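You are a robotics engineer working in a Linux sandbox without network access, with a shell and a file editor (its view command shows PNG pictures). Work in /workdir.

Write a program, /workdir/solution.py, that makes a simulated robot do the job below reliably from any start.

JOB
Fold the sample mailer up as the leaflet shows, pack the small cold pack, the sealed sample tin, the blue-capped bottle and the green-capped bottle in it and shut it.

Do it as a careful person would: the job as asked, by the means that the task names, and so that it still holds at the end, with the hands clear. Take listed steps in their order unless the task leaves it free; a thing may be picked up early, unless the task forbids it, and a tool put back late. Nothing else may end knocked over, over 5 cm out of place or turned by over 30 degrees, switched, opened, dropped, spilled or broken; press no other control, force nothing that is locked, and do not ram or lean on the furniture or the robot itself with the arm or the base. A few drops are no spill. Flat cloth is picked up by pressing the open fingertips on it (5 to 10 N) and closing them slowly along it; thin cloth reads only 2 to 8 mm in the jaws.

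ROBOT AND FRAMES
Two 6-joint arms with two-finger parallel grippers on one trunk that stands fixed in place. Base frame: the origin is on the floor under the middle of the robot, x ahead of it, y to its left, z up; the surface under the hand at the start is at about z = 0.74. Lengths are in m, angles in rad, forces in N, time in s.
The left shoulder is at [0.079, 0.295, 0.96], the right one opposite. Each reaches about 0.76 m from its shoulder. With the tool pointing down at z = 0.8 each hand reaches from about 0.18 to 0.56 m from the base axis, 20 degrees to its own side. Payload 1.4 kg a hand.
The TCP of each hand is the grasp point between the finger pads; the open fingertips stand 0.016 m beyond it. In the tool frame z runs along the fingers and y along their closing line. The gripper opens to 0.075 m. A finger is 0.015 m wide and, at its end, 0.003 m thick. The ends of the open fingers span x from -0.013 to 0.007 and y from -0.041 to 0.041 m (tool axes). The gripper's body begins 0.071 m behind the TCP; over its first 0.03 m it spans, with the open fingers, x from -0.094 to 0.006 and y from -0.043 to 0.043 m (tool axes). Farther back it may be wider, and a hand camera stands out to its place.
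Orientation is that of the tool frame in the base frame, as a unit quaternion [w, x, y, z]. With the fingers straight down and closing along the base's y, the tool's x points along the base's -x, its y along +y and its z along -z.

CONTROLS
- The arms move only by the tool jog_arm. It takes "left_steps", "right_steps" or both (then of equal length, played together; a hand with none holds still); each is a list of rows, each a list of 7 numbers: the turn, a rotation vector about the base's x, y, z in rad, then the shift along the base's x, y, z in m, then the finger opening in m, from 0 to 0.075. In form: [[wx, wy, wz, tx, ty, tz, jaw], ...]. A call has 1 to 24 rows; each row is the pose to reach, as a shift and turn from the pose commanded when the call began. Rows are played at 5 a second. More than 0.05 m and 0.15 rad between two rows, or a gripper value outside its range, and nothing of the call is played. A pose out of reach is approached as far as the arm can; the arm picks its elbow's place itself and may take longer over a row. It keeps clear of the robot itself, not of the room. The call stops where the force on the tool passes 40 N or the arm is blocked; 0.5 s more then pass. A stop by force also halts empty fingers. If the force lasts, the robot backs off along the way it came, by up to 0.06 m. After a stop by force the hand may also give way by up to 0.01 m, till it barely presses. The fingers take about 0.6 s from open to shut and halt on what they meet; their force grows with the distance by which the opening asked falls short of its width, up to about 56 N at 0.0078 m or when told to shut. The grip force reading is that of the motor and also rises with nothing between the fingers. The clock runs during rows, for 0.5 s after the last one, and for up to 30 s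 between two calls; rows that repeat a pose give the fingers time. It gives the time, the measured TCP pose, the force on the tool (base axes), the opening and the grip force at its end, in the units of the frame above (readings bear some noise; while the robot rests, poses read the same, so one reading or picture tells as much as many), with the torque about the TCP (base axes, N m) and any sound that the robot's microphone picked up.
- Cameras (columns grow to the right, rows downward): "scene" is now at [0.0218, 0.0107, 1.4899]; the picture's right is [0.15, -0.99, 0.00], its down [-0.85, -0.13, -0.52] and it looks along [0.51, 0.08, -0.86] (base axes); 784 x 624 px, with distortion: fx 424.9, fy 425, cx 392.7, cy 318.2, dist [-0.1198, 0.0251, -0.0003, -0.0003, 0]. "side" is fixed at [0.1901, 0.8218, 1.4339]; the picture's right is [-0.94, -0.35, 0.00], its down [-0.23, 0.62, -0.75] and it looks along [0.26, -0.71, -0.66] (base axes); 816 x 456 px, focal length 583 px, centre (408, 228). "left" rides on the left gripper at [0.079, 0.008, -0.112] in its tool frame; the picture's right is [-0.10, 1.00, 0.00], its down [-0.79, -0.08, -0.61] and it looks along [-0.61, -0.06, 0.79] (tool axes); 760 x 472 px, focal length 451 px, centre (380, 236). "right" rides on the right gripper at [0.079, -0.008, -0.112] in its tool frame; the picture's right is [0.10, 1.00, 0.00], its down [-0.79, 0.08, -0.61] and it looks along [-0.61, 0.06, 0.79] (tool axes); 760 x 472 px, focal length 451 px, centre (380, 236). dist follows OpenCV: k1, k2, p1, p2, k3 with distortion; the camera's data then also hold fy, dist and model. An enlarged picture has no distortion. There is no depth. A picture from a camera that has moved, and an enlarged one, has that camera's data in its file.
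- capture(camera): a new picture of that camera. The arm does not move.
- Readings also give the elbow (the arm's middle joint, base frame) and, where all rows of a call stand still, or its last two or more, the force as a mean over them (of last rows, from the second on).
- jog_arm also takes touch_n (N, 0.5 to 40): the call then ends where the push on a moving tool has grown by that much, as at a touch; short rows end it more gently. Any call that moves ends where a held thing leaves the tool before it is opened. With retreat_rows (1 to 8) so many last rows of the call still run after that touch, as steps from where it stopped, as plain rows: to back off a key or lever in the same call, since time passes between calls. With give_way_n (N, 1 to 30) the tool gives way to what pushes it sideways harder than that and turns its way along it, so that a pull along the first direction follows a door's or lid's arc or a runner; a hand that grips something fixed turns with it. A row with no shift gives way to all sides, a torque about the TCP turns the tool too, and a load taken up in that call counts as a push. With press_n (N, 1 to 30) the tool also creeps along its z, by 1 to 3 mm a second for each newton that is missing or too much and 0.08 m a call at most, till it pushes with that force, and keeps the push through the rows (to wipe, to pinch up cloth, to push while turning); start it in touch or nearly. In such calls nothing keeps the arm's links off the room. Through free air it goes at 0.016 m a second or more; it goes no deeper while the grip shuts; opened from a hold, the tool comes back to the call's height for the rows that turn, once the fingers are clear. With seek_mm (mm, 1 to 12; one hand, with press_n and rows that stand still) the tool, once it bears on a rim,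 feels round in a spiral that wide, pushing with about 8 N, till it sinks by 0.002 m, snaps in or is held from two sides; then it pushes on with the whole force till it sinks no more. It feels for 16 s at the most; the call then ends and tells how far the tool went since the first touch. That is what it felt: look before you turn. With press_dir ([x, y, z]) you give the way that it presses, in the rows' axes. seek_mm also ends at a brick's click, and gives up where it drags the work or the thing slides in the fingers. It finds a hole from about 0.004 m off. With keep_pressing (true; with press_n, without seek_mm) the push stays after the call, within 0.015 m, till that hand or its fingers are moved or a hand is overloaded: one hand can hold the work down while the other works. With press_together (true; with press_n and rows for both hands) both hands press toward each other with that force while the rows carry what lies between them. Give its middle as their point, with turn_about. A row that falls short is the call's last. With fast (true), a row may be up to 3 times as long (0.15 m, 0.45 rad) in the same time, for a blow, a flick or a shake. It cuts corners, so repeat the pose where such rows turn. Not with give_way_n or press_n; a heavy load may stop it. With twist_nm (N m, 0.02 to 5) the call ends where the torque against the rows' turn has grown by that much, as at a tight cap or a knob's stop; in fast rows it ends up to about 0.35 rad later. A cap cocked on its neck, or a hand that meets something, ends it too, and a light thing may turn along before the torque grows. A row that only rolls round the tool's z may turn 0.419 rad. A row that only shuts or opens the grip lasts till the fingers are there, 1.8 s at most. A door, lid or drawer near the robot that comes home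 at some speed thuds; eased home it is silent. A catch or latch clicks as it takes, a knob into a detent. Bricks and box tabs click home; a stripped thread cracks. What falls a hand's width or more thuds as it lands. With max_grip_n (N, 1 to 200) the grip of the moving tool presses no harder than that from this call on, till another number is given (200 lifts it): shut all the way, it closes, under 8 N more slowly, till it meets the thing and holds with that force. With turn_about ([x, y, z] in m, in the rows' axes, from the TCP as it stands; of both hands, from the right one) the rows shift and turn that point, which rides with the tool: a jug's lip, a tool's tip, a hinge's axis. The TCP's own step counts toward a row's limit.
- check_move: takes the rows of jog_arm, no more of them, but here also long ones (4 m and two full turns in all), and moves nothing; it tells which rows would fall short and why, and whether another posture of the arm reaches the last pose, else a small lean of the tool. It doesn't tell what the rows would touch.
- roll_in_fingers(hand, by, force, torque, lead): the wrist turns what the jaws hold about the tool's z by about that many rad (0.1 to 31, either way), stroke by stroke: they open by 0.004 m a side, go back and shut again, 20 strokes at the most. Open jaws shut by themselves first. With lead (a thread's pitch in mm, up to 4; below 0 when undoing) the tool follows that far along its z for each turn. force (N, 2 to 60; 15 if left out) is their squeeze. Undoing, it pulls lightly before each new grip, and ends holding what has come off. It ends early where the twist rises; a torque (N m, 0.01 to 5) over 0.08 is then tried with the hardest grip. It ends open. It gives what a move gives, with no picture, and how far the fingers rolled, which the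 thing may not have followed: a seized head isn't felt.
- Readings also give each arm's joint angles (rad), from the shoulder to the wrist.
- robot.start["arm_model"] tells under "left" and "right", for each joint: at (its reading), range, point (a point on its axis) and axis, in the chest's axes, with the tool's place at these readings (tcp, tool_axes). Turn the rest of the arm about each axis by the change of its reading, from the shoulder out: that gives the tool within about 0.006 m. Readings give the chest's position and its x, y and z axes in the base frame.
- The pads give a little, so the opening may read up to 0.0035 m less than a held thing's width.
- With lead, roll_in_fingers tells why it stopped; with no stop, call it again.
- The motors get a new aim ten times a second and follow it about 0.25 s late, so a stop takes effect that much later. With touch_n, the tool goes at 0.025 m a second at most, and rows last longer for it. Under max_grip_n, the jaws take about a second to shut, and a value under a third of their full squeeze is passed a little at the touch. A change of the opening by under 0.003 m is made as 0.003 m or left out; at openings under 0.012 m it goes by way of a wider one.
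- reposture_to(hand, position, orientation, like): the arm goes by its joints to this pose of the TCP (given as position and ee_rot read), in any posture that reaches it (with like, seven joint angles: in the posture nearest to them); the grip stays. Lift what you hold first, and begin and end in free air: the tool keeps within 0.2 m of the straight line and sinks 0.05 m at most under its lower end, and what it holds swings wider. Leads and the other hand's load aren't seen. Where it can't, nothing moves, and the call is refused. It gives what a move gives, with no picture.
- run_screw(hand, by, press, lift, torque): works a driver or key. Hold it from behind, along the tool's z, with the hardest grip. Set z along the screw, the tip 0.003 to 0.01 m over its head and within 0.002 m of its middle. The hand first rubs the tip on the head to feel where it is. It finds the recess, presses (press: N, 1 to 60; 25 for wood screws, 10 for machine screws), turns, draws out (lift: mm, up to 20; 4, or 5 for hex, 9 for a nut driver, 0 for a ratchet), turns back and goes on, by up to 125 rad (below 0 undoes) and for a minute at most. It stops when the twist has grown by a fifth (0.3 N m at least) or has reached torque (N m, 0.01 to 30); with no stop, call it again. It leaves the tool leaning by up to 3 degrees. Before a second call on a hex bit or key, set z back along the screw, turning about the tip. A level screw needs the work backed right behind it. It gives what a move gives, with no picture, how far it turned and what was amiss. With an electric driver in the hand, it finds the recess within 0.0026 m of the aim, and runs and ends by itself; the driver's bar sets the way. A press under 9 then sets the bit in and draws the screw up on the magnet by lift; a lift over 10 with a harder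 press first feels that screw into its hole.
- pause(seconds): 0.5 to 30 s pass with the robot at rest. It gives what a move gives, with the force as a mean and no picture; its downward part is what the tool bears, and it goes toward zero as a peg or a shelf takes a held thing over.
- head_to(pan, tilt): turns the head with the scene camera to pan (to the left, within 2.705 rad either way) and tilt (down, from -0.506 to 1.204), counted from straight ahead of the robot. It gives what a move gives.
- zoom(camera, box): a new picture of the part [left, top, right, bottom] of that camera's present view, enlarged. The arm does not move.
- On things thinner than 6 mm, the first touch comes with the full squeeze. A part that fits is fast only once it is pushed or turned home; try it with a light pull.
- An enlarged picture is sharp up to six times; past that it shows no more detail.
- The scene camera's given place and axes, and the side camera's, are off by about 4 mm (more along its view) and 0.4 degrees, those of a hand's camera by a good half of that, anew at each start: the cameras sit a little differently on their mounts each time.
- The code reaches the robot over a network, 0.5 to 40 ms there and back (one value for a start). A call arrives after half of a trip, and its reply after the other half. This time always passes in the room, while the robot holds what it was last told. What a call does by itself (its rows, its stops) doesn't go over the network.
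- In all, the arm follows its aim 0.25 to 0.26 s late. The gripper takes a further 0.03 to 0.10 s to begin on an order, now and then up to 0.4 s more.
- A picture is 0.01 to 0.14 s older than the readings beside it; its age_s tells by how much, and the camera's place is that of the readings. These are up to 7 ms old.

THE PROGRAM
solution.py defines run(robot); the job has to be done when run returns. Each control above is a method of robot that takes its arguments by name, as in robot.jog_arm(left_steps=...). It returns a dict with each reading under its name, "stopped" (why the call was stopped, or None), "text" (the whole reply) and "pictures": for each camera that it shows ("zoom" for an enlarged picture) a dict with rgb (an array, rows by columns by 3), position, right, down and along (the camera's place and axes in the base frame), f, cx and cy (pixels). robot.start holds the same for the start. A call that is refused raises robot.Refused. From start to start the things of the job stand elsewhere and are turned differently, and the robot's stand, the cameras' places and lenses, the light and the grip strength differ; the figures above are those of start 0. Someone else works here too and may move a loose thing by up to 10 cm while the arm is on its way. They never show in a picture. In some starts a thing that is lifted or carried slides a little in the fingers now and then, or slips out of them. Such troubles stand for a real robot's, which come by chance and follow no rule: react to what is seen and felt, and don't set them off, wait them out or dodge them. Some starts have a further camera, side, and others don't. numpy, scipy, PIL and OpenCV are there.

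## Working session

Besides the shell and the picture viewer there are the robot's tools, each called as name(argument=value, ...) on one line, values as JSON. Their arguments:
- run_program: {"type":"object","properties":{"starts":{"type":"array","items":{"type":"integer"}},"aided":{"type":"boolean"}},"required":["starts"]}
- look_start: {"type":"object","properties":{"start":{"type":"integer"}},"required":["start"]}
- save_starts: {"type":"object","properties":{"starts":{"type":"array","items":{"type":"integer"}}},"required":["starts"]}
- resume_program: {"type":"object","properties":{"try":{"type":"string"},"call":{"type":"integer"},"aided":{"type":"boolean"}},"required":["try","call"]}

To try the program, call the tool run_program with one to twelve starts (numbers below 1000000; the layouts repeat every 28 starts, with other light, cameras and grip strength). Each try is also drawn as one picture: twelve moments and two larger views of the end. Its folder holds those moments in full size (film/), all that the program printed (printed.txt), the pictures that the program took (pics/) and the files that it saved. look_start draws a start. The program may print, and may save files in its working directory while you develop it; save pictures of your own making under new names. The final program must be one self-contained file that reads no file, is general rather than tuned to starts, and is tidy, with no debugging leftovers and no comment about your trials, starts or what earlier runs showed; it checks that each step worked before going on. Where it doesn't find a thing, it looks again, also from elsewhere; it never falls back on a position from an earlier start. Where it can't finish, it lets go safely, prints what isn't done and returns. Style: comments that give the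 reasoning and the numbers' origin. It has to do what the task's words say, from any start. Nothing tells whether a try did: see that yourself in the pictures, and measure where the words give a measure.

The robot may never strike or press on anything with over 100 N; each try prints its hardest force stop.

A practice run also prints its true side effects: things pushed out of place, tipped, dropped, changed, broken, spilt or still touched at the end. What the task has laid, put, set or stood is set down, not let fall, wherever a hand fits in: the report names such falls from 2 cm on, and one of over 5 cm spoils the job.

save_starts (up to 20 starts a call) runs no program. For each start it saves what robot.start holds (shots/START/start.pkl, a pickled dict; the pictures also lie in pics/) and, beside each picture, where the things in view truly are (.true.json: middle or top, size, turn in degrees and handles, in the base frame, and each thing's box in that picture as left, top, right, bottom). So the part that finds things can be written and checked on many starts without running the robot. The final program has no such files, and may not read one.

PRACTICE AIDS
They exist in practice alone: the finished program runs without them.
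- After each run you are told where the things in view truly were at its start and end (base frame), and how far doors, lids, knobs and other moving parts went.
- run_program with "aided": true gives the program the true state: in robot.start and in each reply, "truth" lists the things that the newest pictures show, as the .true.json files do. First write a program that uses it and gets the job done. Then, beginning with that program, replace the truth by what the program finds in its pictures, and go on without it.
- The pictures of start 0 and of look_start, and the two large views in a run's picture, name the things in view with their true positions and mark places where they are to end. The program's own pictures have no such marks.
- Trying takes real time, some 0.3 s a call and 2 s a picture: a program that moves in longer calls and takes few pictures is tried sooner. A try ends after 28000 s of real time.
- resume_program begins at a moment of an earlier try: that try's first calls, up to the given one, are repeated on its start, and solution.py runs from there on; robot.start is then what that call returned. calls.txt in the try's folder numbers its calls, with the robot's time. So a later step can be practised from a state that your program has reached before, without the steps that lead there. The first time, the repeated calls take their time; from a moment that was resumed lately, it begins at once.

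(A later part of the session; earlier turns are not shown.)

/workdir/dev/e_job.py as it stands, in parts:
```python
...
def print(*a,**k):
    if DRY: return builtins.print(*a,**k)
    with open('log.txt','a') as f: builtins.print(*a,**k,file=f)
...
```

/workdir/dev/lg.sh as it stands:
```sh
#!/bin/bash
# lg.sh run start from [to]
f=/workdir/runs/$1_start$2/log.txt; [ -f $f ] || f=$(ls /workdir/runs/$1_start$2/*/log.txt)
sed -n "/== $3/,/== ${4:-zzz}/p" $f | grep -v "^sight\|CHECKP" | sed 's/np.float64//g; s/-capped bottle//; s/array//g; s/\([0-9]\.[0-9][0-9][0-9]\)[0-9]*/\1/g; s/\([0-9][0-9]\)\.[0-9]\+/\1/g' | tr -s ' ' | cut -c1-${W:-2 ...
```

```bash
cd /workdir; for s in 57 58 61 62; do echo "--- $s"; W=170 dev/lg.sh 075 $s shut | grep -v "truth" ; done; for s in 56 57 58 59 60 61 62 63 64 66 67; do echo -n "$s: "; grep "truth" runs/075_start$s/log.txt | tail -1 | cut -c1-200; done
```

```text
--- 57
== shut
 frame 74 0.01 -0.03
LOOK t1167 [ 0.414 -0.009] -0.8 q0.99 err [2 1] -0.8 F=41/nan lid=-3/nan | LWT=90 RIW=89 RWT=90
 SPOILT
 tuck [ -2.976 -0.232 142] [ -2.560 -0. 145] 0.071
 lid [-47 -0.416 61] [-0.9 0. 12]
LOOK t1236 [ 0.417 -0.008] -0.3 q0.94 err [2 2] -0.3 F=89/nan lid=90/nan | LWT=90 RIW=89 RWT=90 RW=89
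 frame 91 0.8 0.8
DONE
--- 58
== shut
 frame 91 0.02 0.02
LOOK t1210 [0.42 0.002] 2.5 q0.97 err [1 3] 0.5 F=56/nan lid=1/nan | LIW=90 RWT=90
 SPOILT
 tuck [ -1.356 -0.296 141] [ -2.560 -0. 145] 0.071
 lid [-13 9.306 91 ] [-1. -0.1 17]
LOOK t1278 [ 0.391 -0.02 ] -3.3 q0.96 err [1 2] 0.7 F=89/nan lid=14/nan | RIW=89 RWT=90
 frame 89 0.06 0.03
LOOK t1278 [ 0.391 -0.02 ] -3.3 q0.96 err [1 2] 0.7 F=89/nan lid=14/nan | RIW=89 RWT=90
 tuck [-11 0.127 135] [-12 0. 135] 0.042
 lid [-50 -6.822 60] [-1.1 -1.5 14. ]
LOOK t1348 [ 0.39 -0.021] -2.5 q0.98 err [1 2] 0.5 F=89/nan lid=90/nan | RIW=89 RWT=90
 frame 91 0.81 0.81
DONE
--- 61
== shut
 frame 49 0.01 0.01
LOOK t1113 [ 0.418 -0.003] 0.9 q0.98 err [12 0] 0.9 F=59/nan lid=-3/nan | LIW=89 LWT=90 RIW=90
 SPOILT
 tuck [ -1.171 -0.178 144 ] [ -2.560 -0. 145] 0.071
 reply: stopped in row 7 (right hand): the held thing left the tool; the commanded pose is now the measured one
 stopped: [(([ 0.83, 0.31, 2.24, -0.12, 1.62, -0.94]), ([-1.6, -0.4, 1.7]))]
 lid [-43 3.873 61] [ 0.4 -0.4 13]
LOOK t1185 [ 0.42 -0.005] 0.9 q0.97 err [12 -1] 0.9 F=89/nan lid=90/nan | LIW=89 LWT=90 RIW=90
 frame 91 0.8 0.8
DONE
--- 62
== shut
 frame 45 0.0 -0.04
LOOK t1228 [ 0.423 -0.001] 1.6 q0.97 err [2 6] 0.6 F=40/nan lid=-2/nan | LWT=91 RIW=90
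 tuck [-10 1.289 137] [-12 -0. 135] 0.043
 reply: stopped in row 2 (right hand): the held thing left the tool; the commanded pose is now the measured one
 stopped: [(([ 0.87, 0.28, 2.33, -0.34, 1.6 , -0.9 ]), ([ 0.6, -0.3, 0.9]))]
 lid [-34 7.494 79] [-2.1 -2.1 17]
 reply: stopped (right hand): the force on the tool passed its limit at 40 N (the readings are from after the stop); the commanded pose is now the measured one
LOOK t1284 [ 0.429 -0. ] -0.0 q0.86 err [1 6] -0.0 F=89/nan lid=90/nan | LWT=91
 frame 91 0.77 0.77
DONE
56:    truth  [0.414, 0.0, 0.741] y0.0 t0 FW=89 LBE=90 LOW=90 LWT=90 lid=92 RFE=90 RIW=88 RLW=89 RWT=91 TF=88
57:    truth  [0.415, -0.01, 0.741] y0.0 t0 FW=89 LBE=90 LLW=89 LWT=90 lid=92 RFE=90 RIW=89 RLW=89 RWT=90 TF=88
58:    truth  [0.389, -0.023, 0.741] y-3.0 t0 FW=89 LBE=90 LWT=89 lid=92 RFE=90 RIW=89 RLW=93 ROW=90 RWT=90 TF=88
59:    truth  [0.421, 0.011, 0.741] y2.0 t0 BW=91 FW=89 LBE=90 LWT=90 lid=92 RFE=90 RIW=90 RLW=89 RWT=89 TF=88
60:    truth  [0.435, 0.012, 0.741] y7.0 t0 FW=89 LBE=90 LOW=90 LWT=90 lid=92 RFE=90 RIW=89 RLW=89 RWT=90 TF=88
61:    truth  [0.408, -0.004, 0.741] y0.0 t0 BW=91 FW=89 LBE=90 LLW=96 LWT=90 lid=92 RFE=90 RLW=89 RWT=90 TF=88
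62:    truth  [0.428, -0.006, 0.741] y0.0 t0 BW=91 FW=89 LBE=90 LFE=90 LIW=89 LLW=94 LOW=90 LWT=91 lid=91 TF=88
63:    truth  [0.409, -0.002, 0.741] y2.0 t0 BW=91 FW=89 LBE=90 LWT=91 lid=92 RFE=90 RIW=89 RLW=94 RWT=90 TF=88
64:    truth  [0.428, 0.003, 0.741] y1.0 t0 FW=89 LBE=90 LLW=93 LOW=90 LWT=90 lid=92 RFE=90 RLW=94 RWT=90 TF=88
66:    truth  [0.426, -0.001, 0.741] y3.0 t0 BW=91 FW=89 LBE=90 LWT=90 lid=92 RFE=90 RIW=90 RLW=90 RWT=90 TF=88
67:    truth  [0.414, 0.003, 0.741] y2.0 t0 BW=91 FW=89 LBE=90 LWT=90 lid=92 RFE=90 RIW=90 RLW=95 RWT=90 TF=88
```

```bash
cd /workdir; grep -h "^head\|^table" runs/075_start*/log.txt; W=150 dev/lg.sh 075 61 survey make_room | head -40; echo; W=170 dev/lg.sh 075 62 pack2 | grep -v "^ *grasp\|items" | cut -c1-190
```

```text
head [ 3.3357 -5.4522  3.2503] [0.314  0.2759 0.1023]
table 0.2875000000000001 (np.float64(-0.4575000000000039), np.float64(0.5424999999999748)) 0.7350000000000005
head [ 1.3962  6.3593 -0.915 ] [-0.2758  0.0321 -0.2023]
table 0.3300000000000002 (np.float64(-0.5550000000000018), np.float64(0.44999999999997675)) 0.7950000000000006
head [-3.5992 -3.8693  1.0148] [ 0.2169 -0.1961  0.1092]
table 0.3300000000000002 (np.float64(-0.5975000000000009), np.float64(0.4049999999999777)) 0.7875000000000006
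head [-5.0826 -7.6933 -2.0521] [ 0.4559 -0.385   0.1555]
table 0.27500000000000013 (np.float64(-0.4575000000000039), np.float64(0.5449999999999747)) 0.7325000000000005
head [-8.2049  1.1195  7.2831] [-0.0533 -0.3594 -0.0559]
table 0.2725000000000001 (np.float64(-0.5050000000000029), np.float64(0.49749999999997574)) 0.7325000000000005
head [ 7.2476 -0.8514 -0.6412] [ 0.205   0.3901 -0.0535]
table 0.2925000000000001 (np.float64(-0.5500000000000019), np.float64(0.4524999999999767)) 0.7575000000000006
head [-8.4778  1.4607  5.9259] [-0.0882 -0.3016 -0.0323]
table 0.23000000000000007 (np.float64(-0.545000000000002), np.float64(0.4574999999999766)) 0.6900000000000005
head [-4.5846  3.0592 -2.0703] [-0.1516 -0.3537 -0.0951]
table 0.27500000000000013 (np.float64(-0.545000000000002), np.float64(0.45499999999997665)) 0.7550000000000006
head [ 0.1841 -3.0356  1.7991] [0.138  0.0305 0.0802]
table 0.37750000000000017 (np.float64(-0.4475000000000041), np.float64(0.5549999999999745)) 0.8300000000000006
head [ 0.5793 -3.0352  2.1239] [0.1639 0.0696 0.0818]
table 0.27500000000000013 (np.float64(-0.5025000000000029), np.float64(0.4999999999999757)) 0.7325000000000005
head [-5.2863 -3.8869  0.8675] [ 0.2378 -0.3171  0.0726]
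table 0.27500000000000013 (np.float64(-0.5025000000000029), np.float64(0.49749999999997574)) 0.7375000000000006
head [ 3.8753 -5.0504 -1.1793] [ 0.4116  0.2042 -0.1916]
table 0.18500000000000003 (np.float64(-0.6025000000000008), np.float64(0.3999999999999778)) 0.6325000000000004
== survey
LOOK t4 [ 0.484 -0.083] -1.0 q0.78 err [13 1] 0.0 | 
head [ 7.247 -0.851 -0.641] [ 0.205 0.390 -0.053]
table 0.292 ((-0.550), (0.452)) 0.757
== cal_left
[0.3]
[1.3 1.5]
[1.4 1.5 0.2]
[1.5 1.6 0.6 0.9]
[2.3 1.3 0.3 1.3 1.4]
[1.9 1.3 0.6 1.4 2.2 1.4]
[1.7 1.4 0.6 1.8 2.3 1.6 1.4]
LOOK t39 [ 0.484 -0.083] -1.0 q0.94 err [13 1] 0.0 | 
== cal_right
[0.1]
[0.8 0.9]
[0.8 1. 0.5]
[1.3 1.1 0.5 1. ]
[1.4 1.2 0.5 1.3 1.4]
[1.6 1.3 0.6 1.6 1.3 1.2]
[1.7 0.9 0.7 1.8 1.4 1.1 1.1]
LOOK t72 [ 0.484 -0.083] -1.0 q0.94 err [13 1] -0.0 | 
== make_room

== pack2
 packed? blue 0.96 0.06
 packed? blue 0.96 0.06
 found blue [ 2.25 -2.625 0. ] 178 0.909
 picked 0.025 [-3.285 -1.726 -5.206]
 lowered [ 2.031 -72 26] [ 2. -73. 24] 0.025 [-1.5 1.9 0.9]
 placed [ 9.676 -64 26] 0.025 [ 0.5 -0.3 6.3]
LOOK t1021 [0.44 0.001] -0.1 q1.00 err [1 6] -0.1 F=26/nan lid=-26/nan | LWT=91 RWT=90
 packed? blue 1.81 0.23
== pack3
 packed? green 1.58 0.0
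 packed? green 1.58 0.0
 found green [ 2.25 -1.125 0. ] 9.0 0.732
 picked 0.025 [3.902 1.022 0.678 ]
 lowered [ 0.626 73 29 ] [ 2. 73. 28] 0.025 [-0.8 0.9 0.9]
 placed [ 8.542 64 27] 0.025 [-1.5 1.5 1.9]
LOOK t1058 [0.44 0.001] -0.1 q0.99 err [1 6] -0.1 F=26/nan lid=-26/nan | LWT=91 RWT=90
 packed? green 2.3 0.18
== flap
 pinch 0.002
LOOK t1066 [0.439 0.001] -0.1 q0.91 err [2 6] -0.1 F=26/nan lid=-25/-24 | FW=89 LIW=88 RIW=89 RWT=90
 flap 0.002
 truth [0.437, -0.005, 0.741] y0.0 t0 FW=88 LWT=91 lid=-28 RBE=90 RFE=90 RIW=89 ROW=90 RWT=90 TF=116
 truth [0.437, -0.005, 0.742] y0.0 t0 BW=89 FW=88 LFE=90 lid=-21 RBE=90 RFE=90 RIW=89 ROW=90 RWT=90
LOOK t1094 [0.439 0.001] -0.0 q0.93 err [2 6] -0.0 F=63/nan lid=-23/-21 | FW=88 LIW=88 RIW=89 RWT=90
== left_wing
 behind [110 121 92] [112 121 94]
 truth [0.437, -0.005, 0.742] y0.0 t0 BW=89 FW=88 LBE=90 LWT=91 RBE=90 RFE=90 RIW=89 ROW=90 RWT=90
 truth [0.436, -0.005, 0.745] y0.0 t3 BW=91 FW=91 LBE=90 LLW=16 LWT=91 RBE=90 RFE=90 RIW=89 ROW=90 RWT=90
 wing [ 76 77 116] [ 66 68 113]
 truth [0.434, -0.007, 0.742] y0.0 t0 FW=89 LBE=90 LLW=18 LWT=91 lid=13 RBE=90 RFE=90 RIW=89 ROW=90 RWT=90
 truth [0.43, -0.01, 0.741] y0.0 t0 FW=89 LBE=90 LLW=19 LWT=91 lid=12 RBE=90 RFE=90 RIW=89 ROW=90 RWT=90
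 wing [ 44 56 108 ] [ 49 61 111 ] 0.012
 truth [0.429, -0.011, 0.742] y1.0 t0 FW=89 LBE=90 LIW=88 LLW=18 LWT=91 lid=12 RFE=90 RIW=89 ROW=90 RWT=90
 truth [0.421, -0.004, 0.741] y3.0 t0 BW=91 FW=90 LLW=7 lid=3 RBE=90 RFE=90 RIW=89 RLW=-1 ROW=90 RWT=90
LOOK t1122 [0.422 0.002] 3.2 q0.95 err [1 6] 0.2 F=63/nan lid=3/3 LW=8/nan | FW=90 RIW=89 RWT=90
 behind [ 92 122 112] [ 94 121 113 ]
 truth [0.421, -0.004, 0.741] y3.0 t0 BW=91 FW=90 LBE=90 LLW=7 LWT=91 RBE=90 RFE=90 RIW=89 ROW=90 RWT=90
 truth [0.421, -0.005, 0.742] y3.0 t1 FW=91 LBE=90 LLW=49 LOW=90 LWT=91 RBE=90 RFE=90 RIW=89 ROW=90 RWT=90
 wing [ 66 66 117] [ 66 68 113]
 truth [0.423, -0.007, 0.741] y2.0 t0 FW=90 LBE=90 LLW=126 LWT=91 lid=-4 RBE=90 RFE=90 RIW=89 ROW=90 RWT=90
 truth [0.423, -0.007, 0.741] y1.0 t0 FW=90 LBE=90 LIW=88 LLW=126 LWT=91 lid=-3 RFE=90 RIW=89 ROW=90 RWT=90
 wing [ 49 61 110] [ 49 61 111 ] 0.011
 truth [0.423, -0.007, 0.742] y1.0 t0 FW=90 LBE=90 LIW=89 LLW=164 LWT=91 lid=1 RFE=90 RIW=89 ROW=90 RWT=90
 truth [0.423, -0.007, 0.741] y1.0 t0 BW=91 FW=90 LLW=94 RBE=90 RFE=90 RIW=89 RLW=-1 ROW=90 RWT=90
LOOK t1150 [ 0.425 -0.001] 1.6 q0.96 err [1 6] 0.6 F=63/nan lid=-0/0 LW=94/nan | FW=90 RIW=89
== right_wing
 pinch 0.002
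LOOK t1165 [ 0.423 -0.002] 2.0 q0.95 err [1 5] 0.0 F=63/nan lid=-0/0 | FW=89 LIW=89 LWT=91
 behind [ 96 -119 109] [ 97 -121 111]
 truth [0.422, -0.007, 0.742] y2.0 t0 FW=89 LBE=90 LFE=90 LIW=89 LLW=94 LOW=90 LWT=91 RBE=90 RLW=-1 RWT=90
 truth [0.421, -0.007, 0.744] y1.0 t2 FW=91 LBE=90 LFE=90 LIW=89 LLW=94 LOW=90 LWT=91 RBE=90 RLW=36 RWT=90
 wing [ 61 -64 114 ] [ 66 -68 113]
 truth [0.421, -0.007, 0.741] y1.0 t0 FW=89 LBE=90 LFE=90 LIW=89 LOW=90 LWT=91 lid=-5 RBE=90 RLW=130 RWT=90
 truth [0.421, -0.007, 0.741] y1.0 t0 FW=89 LFE=90 LIW=89 LOW=90 LWT=91 lid=-4 RBE=90 RIW=90 RLW=134 RWT=90
 wing [ 48 -60 109] [ 49 -61 111 ] 0.011
 truth [0.421, -0.007, 0.742] y1.0 t0 FW=89 LFE=90 LIW=89 LOW=90 LWT=91 RBE=90 RIW=90 RLW=166 RWT=90
 truth [0.421, -0.007, 0.742] y1.0 t0 BW=90 FW=89 LBE=90 LFE=90 LIW=89 LLW=94 LOW=90 LWT=91 lid=-3 RLW=78
LOOK t1192 [ 0.422 -0.002] 1.6 q0.95 err [1 5] 0.6 F=42/nan lid=-4/-3 RW=78/nan | FW=89 LIW=89 LWT=91
 behind [ 98 -121 106] [ 99 -121 109]
 truth [0.421, -0.007, 0.742] y1.0 t0 FW=89 LBE=90 LFE=90 LIW=89 LLW=94 LOW=90 LWT=91 RBE=90 RLW=78 RWT=90
 truth [0.421, -0.007, 0.742] y1.0 t0 FW=89 LBE=90 LFE=90 LIW=89 LOW=90 LWT=91 RBE=90 RLW=78 ROW=90 RWT=90
 wing [ 71 -73 114] [ 66 -68 113]
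 truth [0.421, -0.007, 0.742] y1.0 t0 FW=89 LBE=90 LFE=90 LIW=89 LOW=90 LWT=91 lid=-2 RBE=90 RLW=134 RWT=90
 truth [0.421, -0.007, 0.742] y1.0 t0 FW=89 LFE=90 LIW=89 LOW=90 LWT=91 lid=-3 RBE=90 RIW=90 RLW=139 RWT=90
 wing [ 50 -61 111] [ 49 -61 111 ] 0.011
 truth [0.421, -0.007, 0.742] y1.0 t0 FW=89 LFE=90 LIW=89 LOW=90 LWT=91 RBE=90 RIW=90 RLW=166 RWT=90
 truth [0.421, -0.007, 0.742] y1.0 t0 BW=90 FW=89 LBE=90 LFE=90 LIW=89 LLW=94 LOW=90 LWT=91 lid=-1 RLW=99
LOOK t1220 [ 0.423 -0.003] 1.7 q0.95 err [2 4] 0.7 F=40/nan lid=-2/-1 RW=99/nan | FW=89 LIW=89 LWT=91
== shut
 frame 45 0.0 -0.04
LOOK t1228 [ 0.423 -0.001] 1.6 q0.97 err [2 6] 0.6 F=40/nan lid=-2/nan | LWT=91 RIW=90
 tuck [-10 1.289 137] [-12 -0. 135] 0.043
 truth [0.421, -0.007, 0.741] y1.0 t0 BW=91 FW=89 LLW=94 LWT=91 lid=30 RFE=90 RIW=90 RLW=99 RWT=90 TF=107
 truth [0.42, -0.007, 0.741] y2.0 t0 BW=91 FW=89 LBE=90 LLW=94 lid=39 RBE=90 RIW=90 RLW=99 RWT=90 TF=112
 truth [0.422, -0.007, 0.741] y2.0 t0 BW=91 FW=89 LBE=90 LLW=94 lid=47 RBE=90 RIW=90 RLW=99 RWT=90 TF=115
 truth [0.422, -0.006, 0.741] y2.0 t0 BW=91 FW=89 LBE=90 LLW=94 lid=51 RBE=90 RIW=90 RLW=99 RWT=90 TF=115
 truth [0.424, -0.006, 0.741] y2.0 t0 BW=91 FW=89 LBE=90 LLW=94 lid=63 RBE=90 RFE=90 RLW=99 RWT=90 TF=112
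 truth [0.424, -0.006, 0.741] y2.0 t0 BW=91 FW=89 LBE=90 LLW=94 lid=70 RBE=90 RFE=90 RLW=99 RWT=90 TF=108
 reply: stopped in row 2 (right hand): the held thing left the tool; the commanded pose is now the measured one
 stopped: [(([ 0.87, 0.28, 2.33, -0.34, 1.6 , -0.9 ]), ([ 0.6, -0.3, 0.9]))]
 truth [0.427, -0.004, 0.741] y1.0 t0 BW=91 FW=89 LBE=90 LLW=94 lid=70 RBE=90 RFE=90 RLW=99 RWT=90 TF=104
 truth [0.427, -0.004, 0.741] y1.0 t0 BW=91 FW=89 LBE=90 LLW=94 lid=70 RBE=90 RFE=90 RLW=99 RWT=90 TF=104
 truth [0.427, -0.004, 0.741] y1.0 t0 BW=91 FW=89 LBE=90 LLW=94 lid=71 RBE=90 RFE=90 RLW=100 RWT=90 TF=104
 lid [-34 7.494 79] [-2.1 -2.1 17]
 truth [0.427, -0.004, 0.741] y1.0 t0 BW=91 FW=89 LLW=94 LWT=91 lid=72 RFE=90 RIW=90 RLW=103 RWT=90 TF=103
 reply: stopped (right hand): the force on the tool passed its limit at 40 N (the readings are from after the stop); the commanded pose is now the measured one
 truth [0.428, -0.006, 0.741] y0.0 t0 BW=91 FW=89 LBE=90 LFE=90 LIW=89 LLW=94 LOW=90 LWT=91 lid=91 TF=88
LOOK t1284 [ 0.429 -0. ] -0.0 q0.86 err [1 6] -0.0 F=89/nan lid=90/nan | LWT=91
 frame 91 0.77 0.77
DONE
```

```bash
cd /workdir; for s in 56 57 58 59 60 61 62 63 64 66 67; do echo "--- $s"; awk '/^== flap/,/^== shut/' runs/075_start$s/log.txt | grep "LOOK\|behind\|  wing\|reply" | sed 's/LOOK t[0-9]* \[[^]]*\] [-0-9.]* q[0-9.]* err \[[^]]*\] [-0-9.]*//; s/|.*//' | python3 -c "
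import sys,re
print(' ; '.join(re.sub(r'\s+',' ',re.sub(r'(\d{2,})\.\d+',r'\1',l.strip())) for l in sys.stdin if not l.startswith('  wing')))"; done; sed -n 1,40p dev/model.py; grep -n "def the_items" -A14 dev/see.py
```

```text
--- 56
F=29/nan lid=-26/-24 ; F=63/nan lid=-24/-22 ; behind [113 121 96] [112 121 94] ; F=63/nan lid=4/3 LW=8/nan ; behind [ 92 120 113] [ 93 121 113] ; F=37/nan lid=0/-0 LW=93/nan ; F=37/nan lid=0/0 ; behind [ 96 -120 112] [ 96 -121 111] ; F=41/nan lid=-4/-2 RW=85/nan
--- 57
F=19/nan lid=-21/-20 ; F=63/nan lid=-23/-20 ; behind [111 121 92] [112 121 94] ; F=63/nan lid=3/2 LW=8/nan ; behind [ 93 122 112] [ 94 121 113] ; F=63/nan lid=1/0 LW=87/nan ; F=63/nan lid=1/0 ; behind [ 94 -121 110 ] [ 96 -121 111] ; F=42/nan lid=-4/-3 RW=79/nan ; behind [ 101 -121 109] [ 100 -121 109] ; F=41/nan lid=-3/-2 RW=85/nan
--- 58
F=21/nan lid=-19/-18 ; F=60/nan lid=-20/-18 ; behind [110 120 98] [110 121 97] ; F=60/nan lid=3/2 LW=7/nan ; behind [ 95 121 112] [ 94 121 113] ; F=60/nan lid=0/-0 LW=95/nan ; F=60/nan lid=0/-0 ; behind [ 95 -121 112] [ 96 -121 111] ; F=60/nan lid=4/3 RW=31/nan ; behind [ 95 -123 114 ] [ 94 -121 113] ; F=64/nan lid=1/0 RW=94/nan
--- 59
F=27/nan lid=-20/-20 ; F=60/nan lid=-20/-20 ; behind [111 121 98 ] [110 121 97] ; F=60/nan lid=4/2 LW=10/nan ; behind [ 92 121 111] [ 93 121 113] ; F=60/nan lid=1/0 LW=92/nan ; F=60/nan lid=1/0 ; behind [ 95 -121 109] [ 96 -121 112 ] ; F=60/nan lid=-0/-1 RW=87/nan
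--- 60
F=25/nan lid=-24/-22 ; F=64/nan lid=-23/-21 ; behind [111 121 94] [112 121 94] ; F=64/nan lid=3/2 LW=7/nan ; behind [ 93 120 112] [ 94 121 113] ; F=37/nan lid=1/1 LW=95/nan ; F=38/nan lid=1/1 ; behind [ 95 -121 110] [ 96 -121 112 ] ; F=35/nan lid=3/2 RW=56/nan ; behind [ 95 -121 110] [ 94 -121 113] ; F=42/nan lid=-3/-2 RW=80/nan ; behind [ 99 -121 111] [ 99 -121 109 ] ; F=42/nan lid=-4/-2 RW=82/nan
--- 61
F=26/nan lid=-20/-19 ; F=59/nan lid=-20/-19 ; behind [109 121 95] [110 121 97] ; F=59/nan lid=4/2 LW=8/nan ; behind [ 92 122 112] [ 94 121 113] ; F=59/nan lid=1/1 LW=96/nan ; F=59/nan lid=1/1 ; behind [ 96 -121 111] [ 96 -121 111] ; F=59/nan lid=-3/-2 RW=87/nan
--- 62
F=26/nan lid=-25/-24 ; F=63/nan lid=-23/-21 ; behind [110 121 92] [112 121 94] ; F=63/nan lid=3/3 LW=8/nan ; behind [ 92 122 112] [ 94 121 113 ] ; F=63/nan lid=-0/0 LW=94/nan ; F=63/nan lid=-0/0 ; behind [ 96 -119 109] [ 97 -121 111] ; F=42/nan lid=-4/-3 RW=78/nan ; behind [ 98 -121 106] [ 99 -121 109] ; F=40/nan lid=-2/-1 RW=99/nan
--- 63
F=27/nan lid=-20/-20 ; F=62/nan lid=-22/-21 ; behind [110 121 94] [111 121 95] ; F=62/nan lid=3/2 LW=7/nan ; behind [ 92 121 112] [ 94 121 113] ; F=37/nan lid=1/0 LW=95/nan ; F=37/nan lid=1/0 ; behind [ 96 -121 109] [ 96 -121 111] ; F=33/nan lid=4/3 RW=17/nan ; behind [ 93 -121 110] [ 93 -121 113] ; F=37/nan lid=1/0 RW=93/nan
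--- 64
F=27/nan lid=-21/-20 ; F=64/nan lid=-23/-21 ; behind [111 120 94] [112 121 95] ; F=64/nan lid=4/3 LW=10/nan ; behind [ 92 121 112] [ 94 121 113] ; F=64/nan lid=0/-0 LW=96/nan ; F=64/nan lid=0/-0 ; behind [ 94 -120 113] [ 96 -121 111] ; F=64/nan lid=4/3 RW=11/nan ; behind [ 92 -120 111] [ 93 -121 113] ; F=64/nan lid=1/1 RW=93/nan
--- 66
F=26/nan lid=-22/-20 ; F=60/nan lid=-21/-20 ; behind [109 121 94] [111 121 96 ] ; F=60/nan lid=4/3 LW=12/nan ; behind [ 93 121 112] [ 94 121 113] ; F=60/nan lid=1/0 LW=95/nan ; F=60/nan lid=1/0 ; behind [ 98 -122 113] [ 96 -121 112] ; F=41/nan lid=-3/-2 RW=90/nan
--- 67
F=25/nan lid=-21/-20 ; F=61/nan lid=-21/-20 ; behind [113 121 97] [111 121 96] ; F=61/nan lid=4/3 LW=7/nan ; behind [ 91 121 112] [ 93 121 113] ; F=37/nan lid=0/-0 LW=91/nan ; F=37/nan lid=0/-0 ; behind [ 98 -121 112] [ 96 -121 111] ; F=42/nan lid=-4/-3 RW=80/nan ; behind [ 97 -121 108] [ 99 -121 109] ; F=40/nan lid=-2/-1 RW=95/nan

# ---------------------------------------------------------------- the mailer
def mirrored(half):
    return half + [(x, -y) for x, y in half[::-1] if y]


# name: parent, a point of the crease, the direction away from it, outline (flat blank, mm)
PANELS = {
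    'base': (None, None, None, mirrored([(-54, 103.3), (54, 103.3)])),
    'front wall': ('base', (-54, 0), (-1, 0), mirrored(
        [(-108.3, 0), (-109.8, 5.6), (-113.8, 9.6), (-119.3, 11.2), (-119.3, 100.2), (-54, 100.2)])),
    'back wall': ('base', (54, 0), (1, 0), mirrored([(54, 100.2), (118.6, 100.2)])),
    'lid': ('back wall', (118.6, 0), (1, 0), mirrored([(118.6, 91.6), (223, 91.6)])),
    'flap': ('lid', (223, 0), (1, 0), mirrored(
        [(223, 87.7), (262, 87.7), (270, 86.2), (277.6, 81.4), (282.4, 74.2), (284, 65.8)]))}
for name, s in SIDE.items():
    for part, parent, y, outline in (
            ('front ear', 'front wall', 100.2, [(-57.5, 100.2), (-117.1, 100.2), (-116, 124.8), (-101.6, 150), (-60.5, 150)]),
            ('back ear', 'back wall', 100.2, [(57.5, 100.2), (117.1, 100.2), (116, 124.8), (101.6, 150), (60.5, 150)]),
            ('outer wall', 'base', 103.3, [(-55.6, 103.3), (-55.6, 168.2), (55.6, 168.2), (55.6, 103.3)]),
            ('wall top', name + ' outer wall', 168.2, [(-52, 168.2), (-52, 175.1), (52, 175.1), (52, 168.2)]),
            ('inner wall', name + ' wall top', 175.1, [(-51.6, 175.1), (-47.8, 238), (47.8, 238), (51.6, 175.1)]),
            ('wing', 'lid', 91.6, [(121.3, 91.6), (124.3, 103), (128.3, 112), (134.2, 120.8), (142.2, 129.8), (153, 139),
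                                 (166.6, 148.3), (198.3, 148.3), (218.8, 91.6)])):
        PANELS[name + ' ' + part] = parent, (0, s * y), (0, s), [(x, s * y) for x, y in outline]


def panel_frames(angles):
    """For each panel (R, t): a point p of the flat blank lies at R p + t (mm, the mailer's frame)."""
    frames = {'base': (np.eye(3), np.zeros(3))}
    for name, (parent, point, away, _) in PANELS.items():
        if parent:
            R, t = frames[parent]
            pivot = np.array([*point, 1.5])
            Q = R @ rot(np.radians(angles.get(name, 0)) * np.array([away[1], -away[0], 0.0]))
            frames[name] = Q, R @ pivot + t - Q @ pivot
    return frames
181:def the_items():
182-    def bottle(hue):
183-        return [('white', rectangle(-37, 22, 12.5), (1, 25)), (hue, rectangle(22, 37, 9.5), (3.5, 22.5))]
184-    return [Item('cold pack', (85, 50, 18), [('cyan', rectangle(-42, 42, 24.5), (1, 17))], -26, -26, 0),
185-            Item('tin', (50, 50, 22), [('white', circle(24), (22,))], 33, 27, 0),
186-            Item('blue-capped bottle', (74, 26, 26), bottle('blue'), -73, -65, 6),
187-            Item('green-capped bottle', (74, 26, 26), bottle('green'), 73, 65, 10)]
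```

```bash
cd /workdir; grep -n check_move runs/003_start0/calls.txt | head -3 | cut -c1-300; grep -n -i "check\|would\|reach" runs/003_start0/printed.txt | head -20 | cut -c1-400; cat dev/see.py; cat dev/blank.py
```

```text
34:34 15.9 s check_move
53:left hand would fall short: row 1 (row 1: joint 4 at its end (1 is at the shoulder); short by 0.488 m and 0.0 rad; no clear posture reaches the last pose from here)

# ---------------------------------------------------------------- seeing

# Hues as (log red/green, log blue/green), less the green mat's: that takes out the camera's cast and the shadows.
HUES = {'card': (0.29, -0.22), 'white': (0.13, 0.045), 'cyan': (-0.62, 0.35), 'blue': (-0.35, 0.63), 'green': (-0.62, -0.41)}


class Picture(View):
    """A view with maps (0 to 1) of where it shows the mat and each of the hues."""

    def __init__(self, pic):
        super().__init__(pic)
        f = cv2.GaussianBlur(self.rgb.astype(np.float32), (0, 0), 0.8) + 3
        red, green, blue = f.transpose(2, 0, 1)
        tint = (2 * green - red - blue) * (np.abs(red / green - 0.88) < 0.16)
        tone = np.log(f / np.median(f[tint >= min(0.7 * np.percentile(tint, 96), tint.max())], 0))
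        self.light = tone[..., 1]
        hue = tone[..., ::2] - self.light[..., None]
        self.blue = hue[..., 1] - hue[..., 0]
        strength, angle = np.hypot(hue[..., 0], hue[..., 1]), np.arctan2(hue[..., 1], hue[..., 0])
        lit = np.clip((self.light + 0.85) / 0.2, 0, 1)
        self.maps = {'mat': np.clip(2.5 - strength / 0.035, 0, 1) * lit}
        for name, (a, b) in HUES.items():
            off = np.degrees(np.abs((angle - np.arctan2(b, a) + np.pi) % (2 * np.pi) - np.pi))
            half, spread = {'card': (0.18, 28), 'white': (0.07, 45)}.get(name, (0.25, 20))
            self.maps[name] = (np.clip(strength / half - 0.5, 0, 1) * np.clip(3.5 - 3 * off / spread, 0, 1)).astype(np.float32)
        self.maps['white'] *= np.clip((self.light + 0.6) / 0.2, 0, 1) * (strength < 0.3)

    def from_above(self, image, z):
        return self.sample(image, self.project(np.dstack([GRID, np.full(GRID.shape[:2], z)])))

    def behind(self, backdrop):
        """For each pixel, what the backdrop holds where its ray meets the table's plane."""
        v, u = np.indices(self.light.shape, np.float32)
        rays = np.dstack([(u - self.centre[0]) / self.f[0], (v - self.centre[1]) / self.f[1], np.ones_like(u)]) @ self.R.T
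        cells = (self.c[:2] + rays[..., :2] * (TABLE - self.c[2]) / np.minimum(rays[..., 2:], -1e-3) - GRID[0, 0]) / CELL
        cells = cells.clip(-1, 1000).astype(np.float32)
        return cv2.remap(backdrop, cells[..., 1], cells[..., 0], cv2.INTER_NEAREST, borderValue=BROWN)

    def card_evidence(self, backdrop):
        """1 where the picture shows card, -1 where it shows the mat or the leaflet, 0 where an arm may hide either."""
        behind, card = self.behind(backdrop), self.maps['card']
        return np.where(behind == FLOOR, 2 * card - 1, card * (behind != BROWN) - self.maps['mat'] - self.maps['white'] * (behind == PAPER))

    def cover(self, evidence, solids):
        """The sum of the evidence under the outlines of these flat or convex solids."""
        outlines = [np.round(16 * (self.project(P) - 0.5).clip(-900, 1800)).astype(np.int32) for P in solids]
        mask = np.zeros(evidence.shape, np.uint8)
        for uv in outlines:
            cv2.fillConvexPoly(mask, cv2.convexHull(uv), 1, shift=4)
        return cv2.mean(evidence, mask)[0] * cv2.countNonZero(mask), mask


PAPER, BROWN, FLOOR = 1, -1, 2
CELL = 0.0025
GRID = np.dstack(np.meshgrid(np.arange(0.16, 0.9, CELL), np.arange(-0.64, 0.64, CELL), indexing='ij'))


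def paint(mask, polygons, yaw, cell, value=1):
    """Fill polygons (mm), turned by yaw, around a cell of the grid."""
    for polygon in polygons:
        P = np.array(polygon, float) @ rz(yaw)[:2, :2].T / 1000 / CELL + cell
        cv2.fillPoly(mask, [np.round(16 * P[:, ::-1]).astype(np.int32)], value, shift=4)
    return mask


def stencil(polygons, yaw, size):
    return paint(np.zeros((size, size), np.uint8), polygons, yaw, size // 2).astype(np.float32)


def mean_under(image, mask):
    return cv2.filter2D(image, -1, mask / mask.sum(), borderType=cv2.BORDER_CONSTANT)


def climb(score, x, steps, rounds=5):
    """Pattern search for the top of score, from x, with steps that are halved each round."""
    x, best = np.array(x, float), score(x)
    for k in range(rounds):
        for _ in range(12):
            before = best
            for step in np.diag(steps)[np.nonzero(steps)] / 2 ** k:
                for d in (step, -step):
                    while (trial := score(x + d)) > best:
                        x, best = x + d, trial
            if best == before:
                break
    return x, best


def find_blank(picture):
    card = picture.from_above(picture.maps['card'] - picture.maps['mat'], TABLE + BOARD)
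    best = -1, None, None
    for yaw in range(-90, 270, 6):
        score = mean_under(card, stencil([p[3] for p in PANELS.values()], yaw, 241)) * (GRID[..., 0] < 0.65)
        if score.max() > best[0]:
            best = score.max(), np.r_[GRID.reshape(-1, 2)[score.argmax()], TABLE], yaw
    return best


def find_backdrop(picture, box, edge, sides):
    """On the grid, what shows in place of the mat: the floor, the leaflet's paper, or something as brown as card."""
    white, card = (picture.from_above(picture.maps[hue], TABLE) > 0.5 for hue in ('white', 'card'))
    x, y = GRID[..., 0], GRID[..., 1]
    # Nearer than x = 0.205 the robot's own stand hides the floor.
    floor = (x > 0.205) & ((x < edge + 0.005) | (y < sides[0] + 0.005) | (y > sides[1] - 0.005))
    backdrop = np.where(floor, FLOOR, 0).astype(np.float32)
    # The bench behind the table is nearly as white as the leaflet.
    paper = white & (x > edge + 0.2) & (x < edge + 0.59) & (y > sides[0] + 0.03) & (y < sides[1] - 0.03)
    _, labels, stats, _ = cv2.connectedComponentsWithStats(paper.astype(np.uint8))
    for k, (_, _, width, _, _) in enumerate(stats):
        if k and width * CELL > 0.25:
            cv2.fillConvexPoly(backdrop, cv2.convexHull(cv2.findNonZero((labels == k).astype(np.uint8))), PAPER)
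    blank = paint(np.zeros(white.shape, np.uint8), [p[3] for p in PANELS.values()], box.yaw, (box.origin[:2] - GRID[0, 0]) / CELL)
    clutter = card & (cv2.dilate(blank, np.ones((17, 17))) == 0)
    backdrop[(cv2.dilate(clutter.astype(np.uint8), np.ones((5, 5))) > 0) | (x >= edge + 0.59)] = BROWN
    return backdrop


def find_table(picture):
    """The x of the table's front edge and the y of its right and left edges."""
    mat = picture.from_above(picture.maps['mat'] * (picture.light > -0.3), TABLE) > 0.5
    x, y = GRID[mat.sum(1) * CELL > 0.2, 0, 0], GRID[0, mat.sum(0) * CELL > 0.1, 1]
    if len(x) == 0 or len(y) == 0:
        raise Failed('the table was not found')
    return x.min(), (y.min(), y.max())


def rectangle(x0, x1, half):
    return [(x0, -half), (x1, -half), (x1, half), (x0, half)]


def circle(r):
    return [(r * np.cos(a), r * np.sin(a)) for a in np.linspace(0, 2 * np.pi, 20, endpoint=False)]


class Item:
    """A thing to pack; its x runs along it, toward a bottle's cap."""

    def __init__(self, name, size, parts, entry, y, z):
        self.name, self.parts, self.entry, self.y, self.z = name, parts, entry, y, z
        self.length, self.width, self.height = np.array(size) / 1000
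        self.round = self.length == self.width
        self.grip_z = 0.45 * self.height
        self.centre, self.yaw = None, 0

    def solids(self, x, y, yaw, floor=TABLE):
        return [np.array([(*p, z) for p in outline for z in heights]) @ rz(yaw).T / 1000 + [x, y, floor] for _, outline, heights in self.parts]

    def hues(self, picture, backdrop):
        on_table = picture.behind(backdrop) == 0
        return [picture.maps[hue] * on_table for hue, _, _ in self.parts]

    def find(self, picture, backdrop, away=()):
        """Search the table for a patch of the thing's hues and size with none of them around it."""
        hues = self.hues(picture, backdrop)
        tops = [picture.from_above(hue, TABLE + 0.8 * self.height) for hue in hues]
        own = np.clip(sum(tops), 0, 1)
        allowed = np.all([np.linalg.norm(GRID - other[:2], axis=-1) > 0.025 for other in away], 0)
        best = 0, None
        for yaw in range(0, 1 if self.round else 180 * len(self.parts), 15):
            masks = [stencil([outline], yaw, 61) for _, outline, _ in self.parts]
            ring = cv2.dilate(sum(masks), np.ones((17, 17))) - cv2.dilate(sum(masks), np.ones((11, 11)))
            shares = [mean_under(top, mask) for top, mask in zip(tops, masks)]
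            score = (np.prod(shares, 0).clip(0) ** (1 / len(shares)) - 2 * mean_under(own, ring)) * allowed
            if score.max() > best[0]:
                best = score.max(), [*GRID.reshape(-1, 2)[score.argmax()], yaw]
        self.score = best[0]
        return best[0] > (0.4 if len(self.parts) > 1 else 0.6) and self.fit(picture, backdrop, best[1])

    def fit(self, picture, backdrop, pose):
        """Move the thing's outline from this pose on to its hues; it is there if they outweigh the mat's inside it."""
        evidence = np.clip(sum(self.hues(picture, backdrop)), 0, 1) - picture.maps['mat'] - picture.maps['card']
        pose, total = climb(lambda v: picture.cover(evidence, self.solids(*v))[0], pose, [0.003, 0.003, 0 if self.round else 6], 4)
        self.fill = total / max(picture.cover(evidence, self.solids(*pose))[1].sum(), 1)
        if self.fill < 0.15:
            return False
        self.centre, self.yaw = np.array([*pose[:2], TABLE]), pose[2]
        return True


def the_items():
    def bottle(hue):
        return [('white', rectangle(-37, 22, 12.5), (1, 25)), (hue, rectangle(22, 37, 9.5), (3.5, 22.5))]
    return [Item('cold pack', (85, 50, 18), [('cyan', rectangle(-42, 42, 24.5), (1, 17))], -26, -26, 0),
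            Item('tin', (50, 50, 22), [('white', circle(24), (22,))], 33, 27, 0),
            Item('blue-capped bottle', (74, 26, 26), bottle('blue'), -73, -65, 6),
            Item('green-capped bottle', (74, 26, 26), bottle('green'), 73, 65, 10)]

# ---------------------------------------------------------------- the flat blank
OUTLINE = [
    [(-108.3, 0), (-109.8, 5.6), (-113.8, 9.6), (-119.3, 11.2), (-119.3, 100.2)],
    [(-117.1, 100.2), (-116, 124.8), (-101.6, 150), (-60.5, 150)],
    [(-55.6, 152), (-55.6, 168.7)], [(-51.9, 168.7), (-47.8, 237)],
    [(47.8, 237), (51.9, 168.7)], [(55.5, 168.7), (55.5, 152)],
    [(61.5, 150), (101.6, 150), (116, 124.8), (117.1, 100.2)],
    [(124.3, 103), (128.3, 112), (134.2, 120.8), (142.2, 129.8), (153, 139), (166.6, 148.3), (198.3, 148.3),
     (218.3, 93.3)],
    [(224.5, 87.7), (262, 87.7), (270, 86.2), (277.6, 81.4), (282.4, 74.2), (284, 65.8), (284, 0)],
    [(17, 94.5), (40, 94.5), (40, 99), (17, 99), (17, 94.5)],
    [(-40, 94.5), (-17, 94.5), (-17, 99), (-40, 99), (-40, 94.5)]]


def outline_samples(step=3.0):
    P, N = [], []
    for k, line in enumerate(OUTLINE):
        for a, b in zip(np.array(line[:-1], float), np.array(line[1:], float)):
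            length = np.linalg.norm(b - a)
            d = (b - a) / length
            n = max(1, int((length - 2) / step))
            for t in (np.arange(n) + 0.5) / n:
                p = a + d * (1 + t * (length - 2))
                for s in (1, -1):
                    P.append([p[0] / 1000, s * p[1] / 1000, BOARD])
                    N.append([-d[1], s * d[0], 0])
    return np.array(P), np.array(N)


EDGE_POINTS, EDGE_NORMALS = outline_samples()


def card_maps(rgb):
    """How card-coloured each pixel is (0 to 1), and where the robot's black parts hide the view."""
    f = cv2.GaussianBlur(rgb.astype(np.float32), (0, 0), 0.8)
    brown, light = f[..., 0] - 0.5 * (f[..., 1] + f[..., 2]), f.mean(2)
    card = brown > 0.6 * np.percentile(brown, 99)
    brown /= max(np.median(brown[card]), 1.0)
    box = np.ones((7, 7), np.uint8)
    dark = ((light < 0.5 * np.median(light[card])) & (brown < 0.3)).astype(np.uint8)
    return np.clip(brown, 0, 1), cv2.dilate(cv2.morphologyEx(dark, cv2.MORPH_OPEN, box), box).astype(np.float32)


def fit_camera(view, P, N, radii=(60, 40, 25, 12, 6, 4, 3)):
    """The camera pose at which the edge points P (outward normals N) lie on the card's edges."""
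    card, dark = card_maps(view.rgb)
    c, R = view.c, view.R
    for r in np.repeat(radii, 2):
        uv = view.project(P, c, R)
        along = view.project(P + 1e-3 * np.cross([0, 0, 1], N), c, R) - uv
        n = unit(np.c_[along[:, 1], -along[:, 0]] + 1e-9)
        n *= np.sign((n * (view.project(P + 1e-3 * N, c, R) - uv)).sum(1))[:, None]
        ds = max(0.5, r / 20)
        s = np.arange(-r - 2 * ds, r + 2.1 * ds, ds)
        line = uv[:, None] + s[None, :, None] * n[:, None]
        g, hidden = view.sample(card, line), view.sample(dark, line, 1) > 0
        cross = (g[:, :-1] >= 0.5) & (g[:, 1:] < 0.5) & ~hidden[:, :-1] & ~hidden[:, 1:]
        at = s[:-1] + ds * (g[:, :-1] - 0.5) / np.maximum(g[:, :-1] - g[:, 1:], 1e-6)
        ok = cross.any(1) & ((P - c) @ R[:, 2] > 0.03)
        y = at[np.arange(len(P)), np.argmin(np.where(cross, np.abs(at), 1e9), 1)][ok]
        J = np.stack([((view.project(P[ok], c + e[:3], rot(e[3:]) @ R) - uv[ok]) * n[ok]).sum(1) / 1e-5
                      for e in 1e-5 * np.eye(6)], 1)
        w = np.ones(len(y))
        for _ in range(5):
            H = J.T @ (J * w[:, None])
            x = np.linalg.solve(H + r * r * np.diag([1e3] * 3 + [10.0] * 3), J.T @ (w * y))
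            w = 1 / (1 + ((y - J @ x) / (r / 5)) ** 2) ** 2
        c, R = c + x[:3], rot(x[3:]) @ R
    seen = ~hidden.any(1)
    return c, R, H, int((np.abs(y) < 1.5).sum()), int(seen.sum())


def sight(view, arm, origin, Rm):
    mount = view.mount
    c, R, H, good, seen = fit_camera(view, origin + EDGE_POINTS @ Rm.T, EDGE_NORMALS @ Rm.T)
    print('sight', arm.name, good, seen, ((c - view.c) * 1000).round(1), np.degrees(rotvec(R @ view.R.T)).round(1))
    if good < 80 or good < 0.7 * seen:
        return False
    # The model's own scatter (0.6 mm, 0.002 rad at the hand) comes on top of the fit's.
    cov = 10 * np.linalg.inv(H + np.eye(6)) + np.diag([0.0006 ** 2] * 3 + [0.002 ** 2] * 3)
    arm.sights.append((arm.q.copy(), mount, c, R, np.linalg.cholesky(np.linalg.inv(cov)).T))
    return True
```

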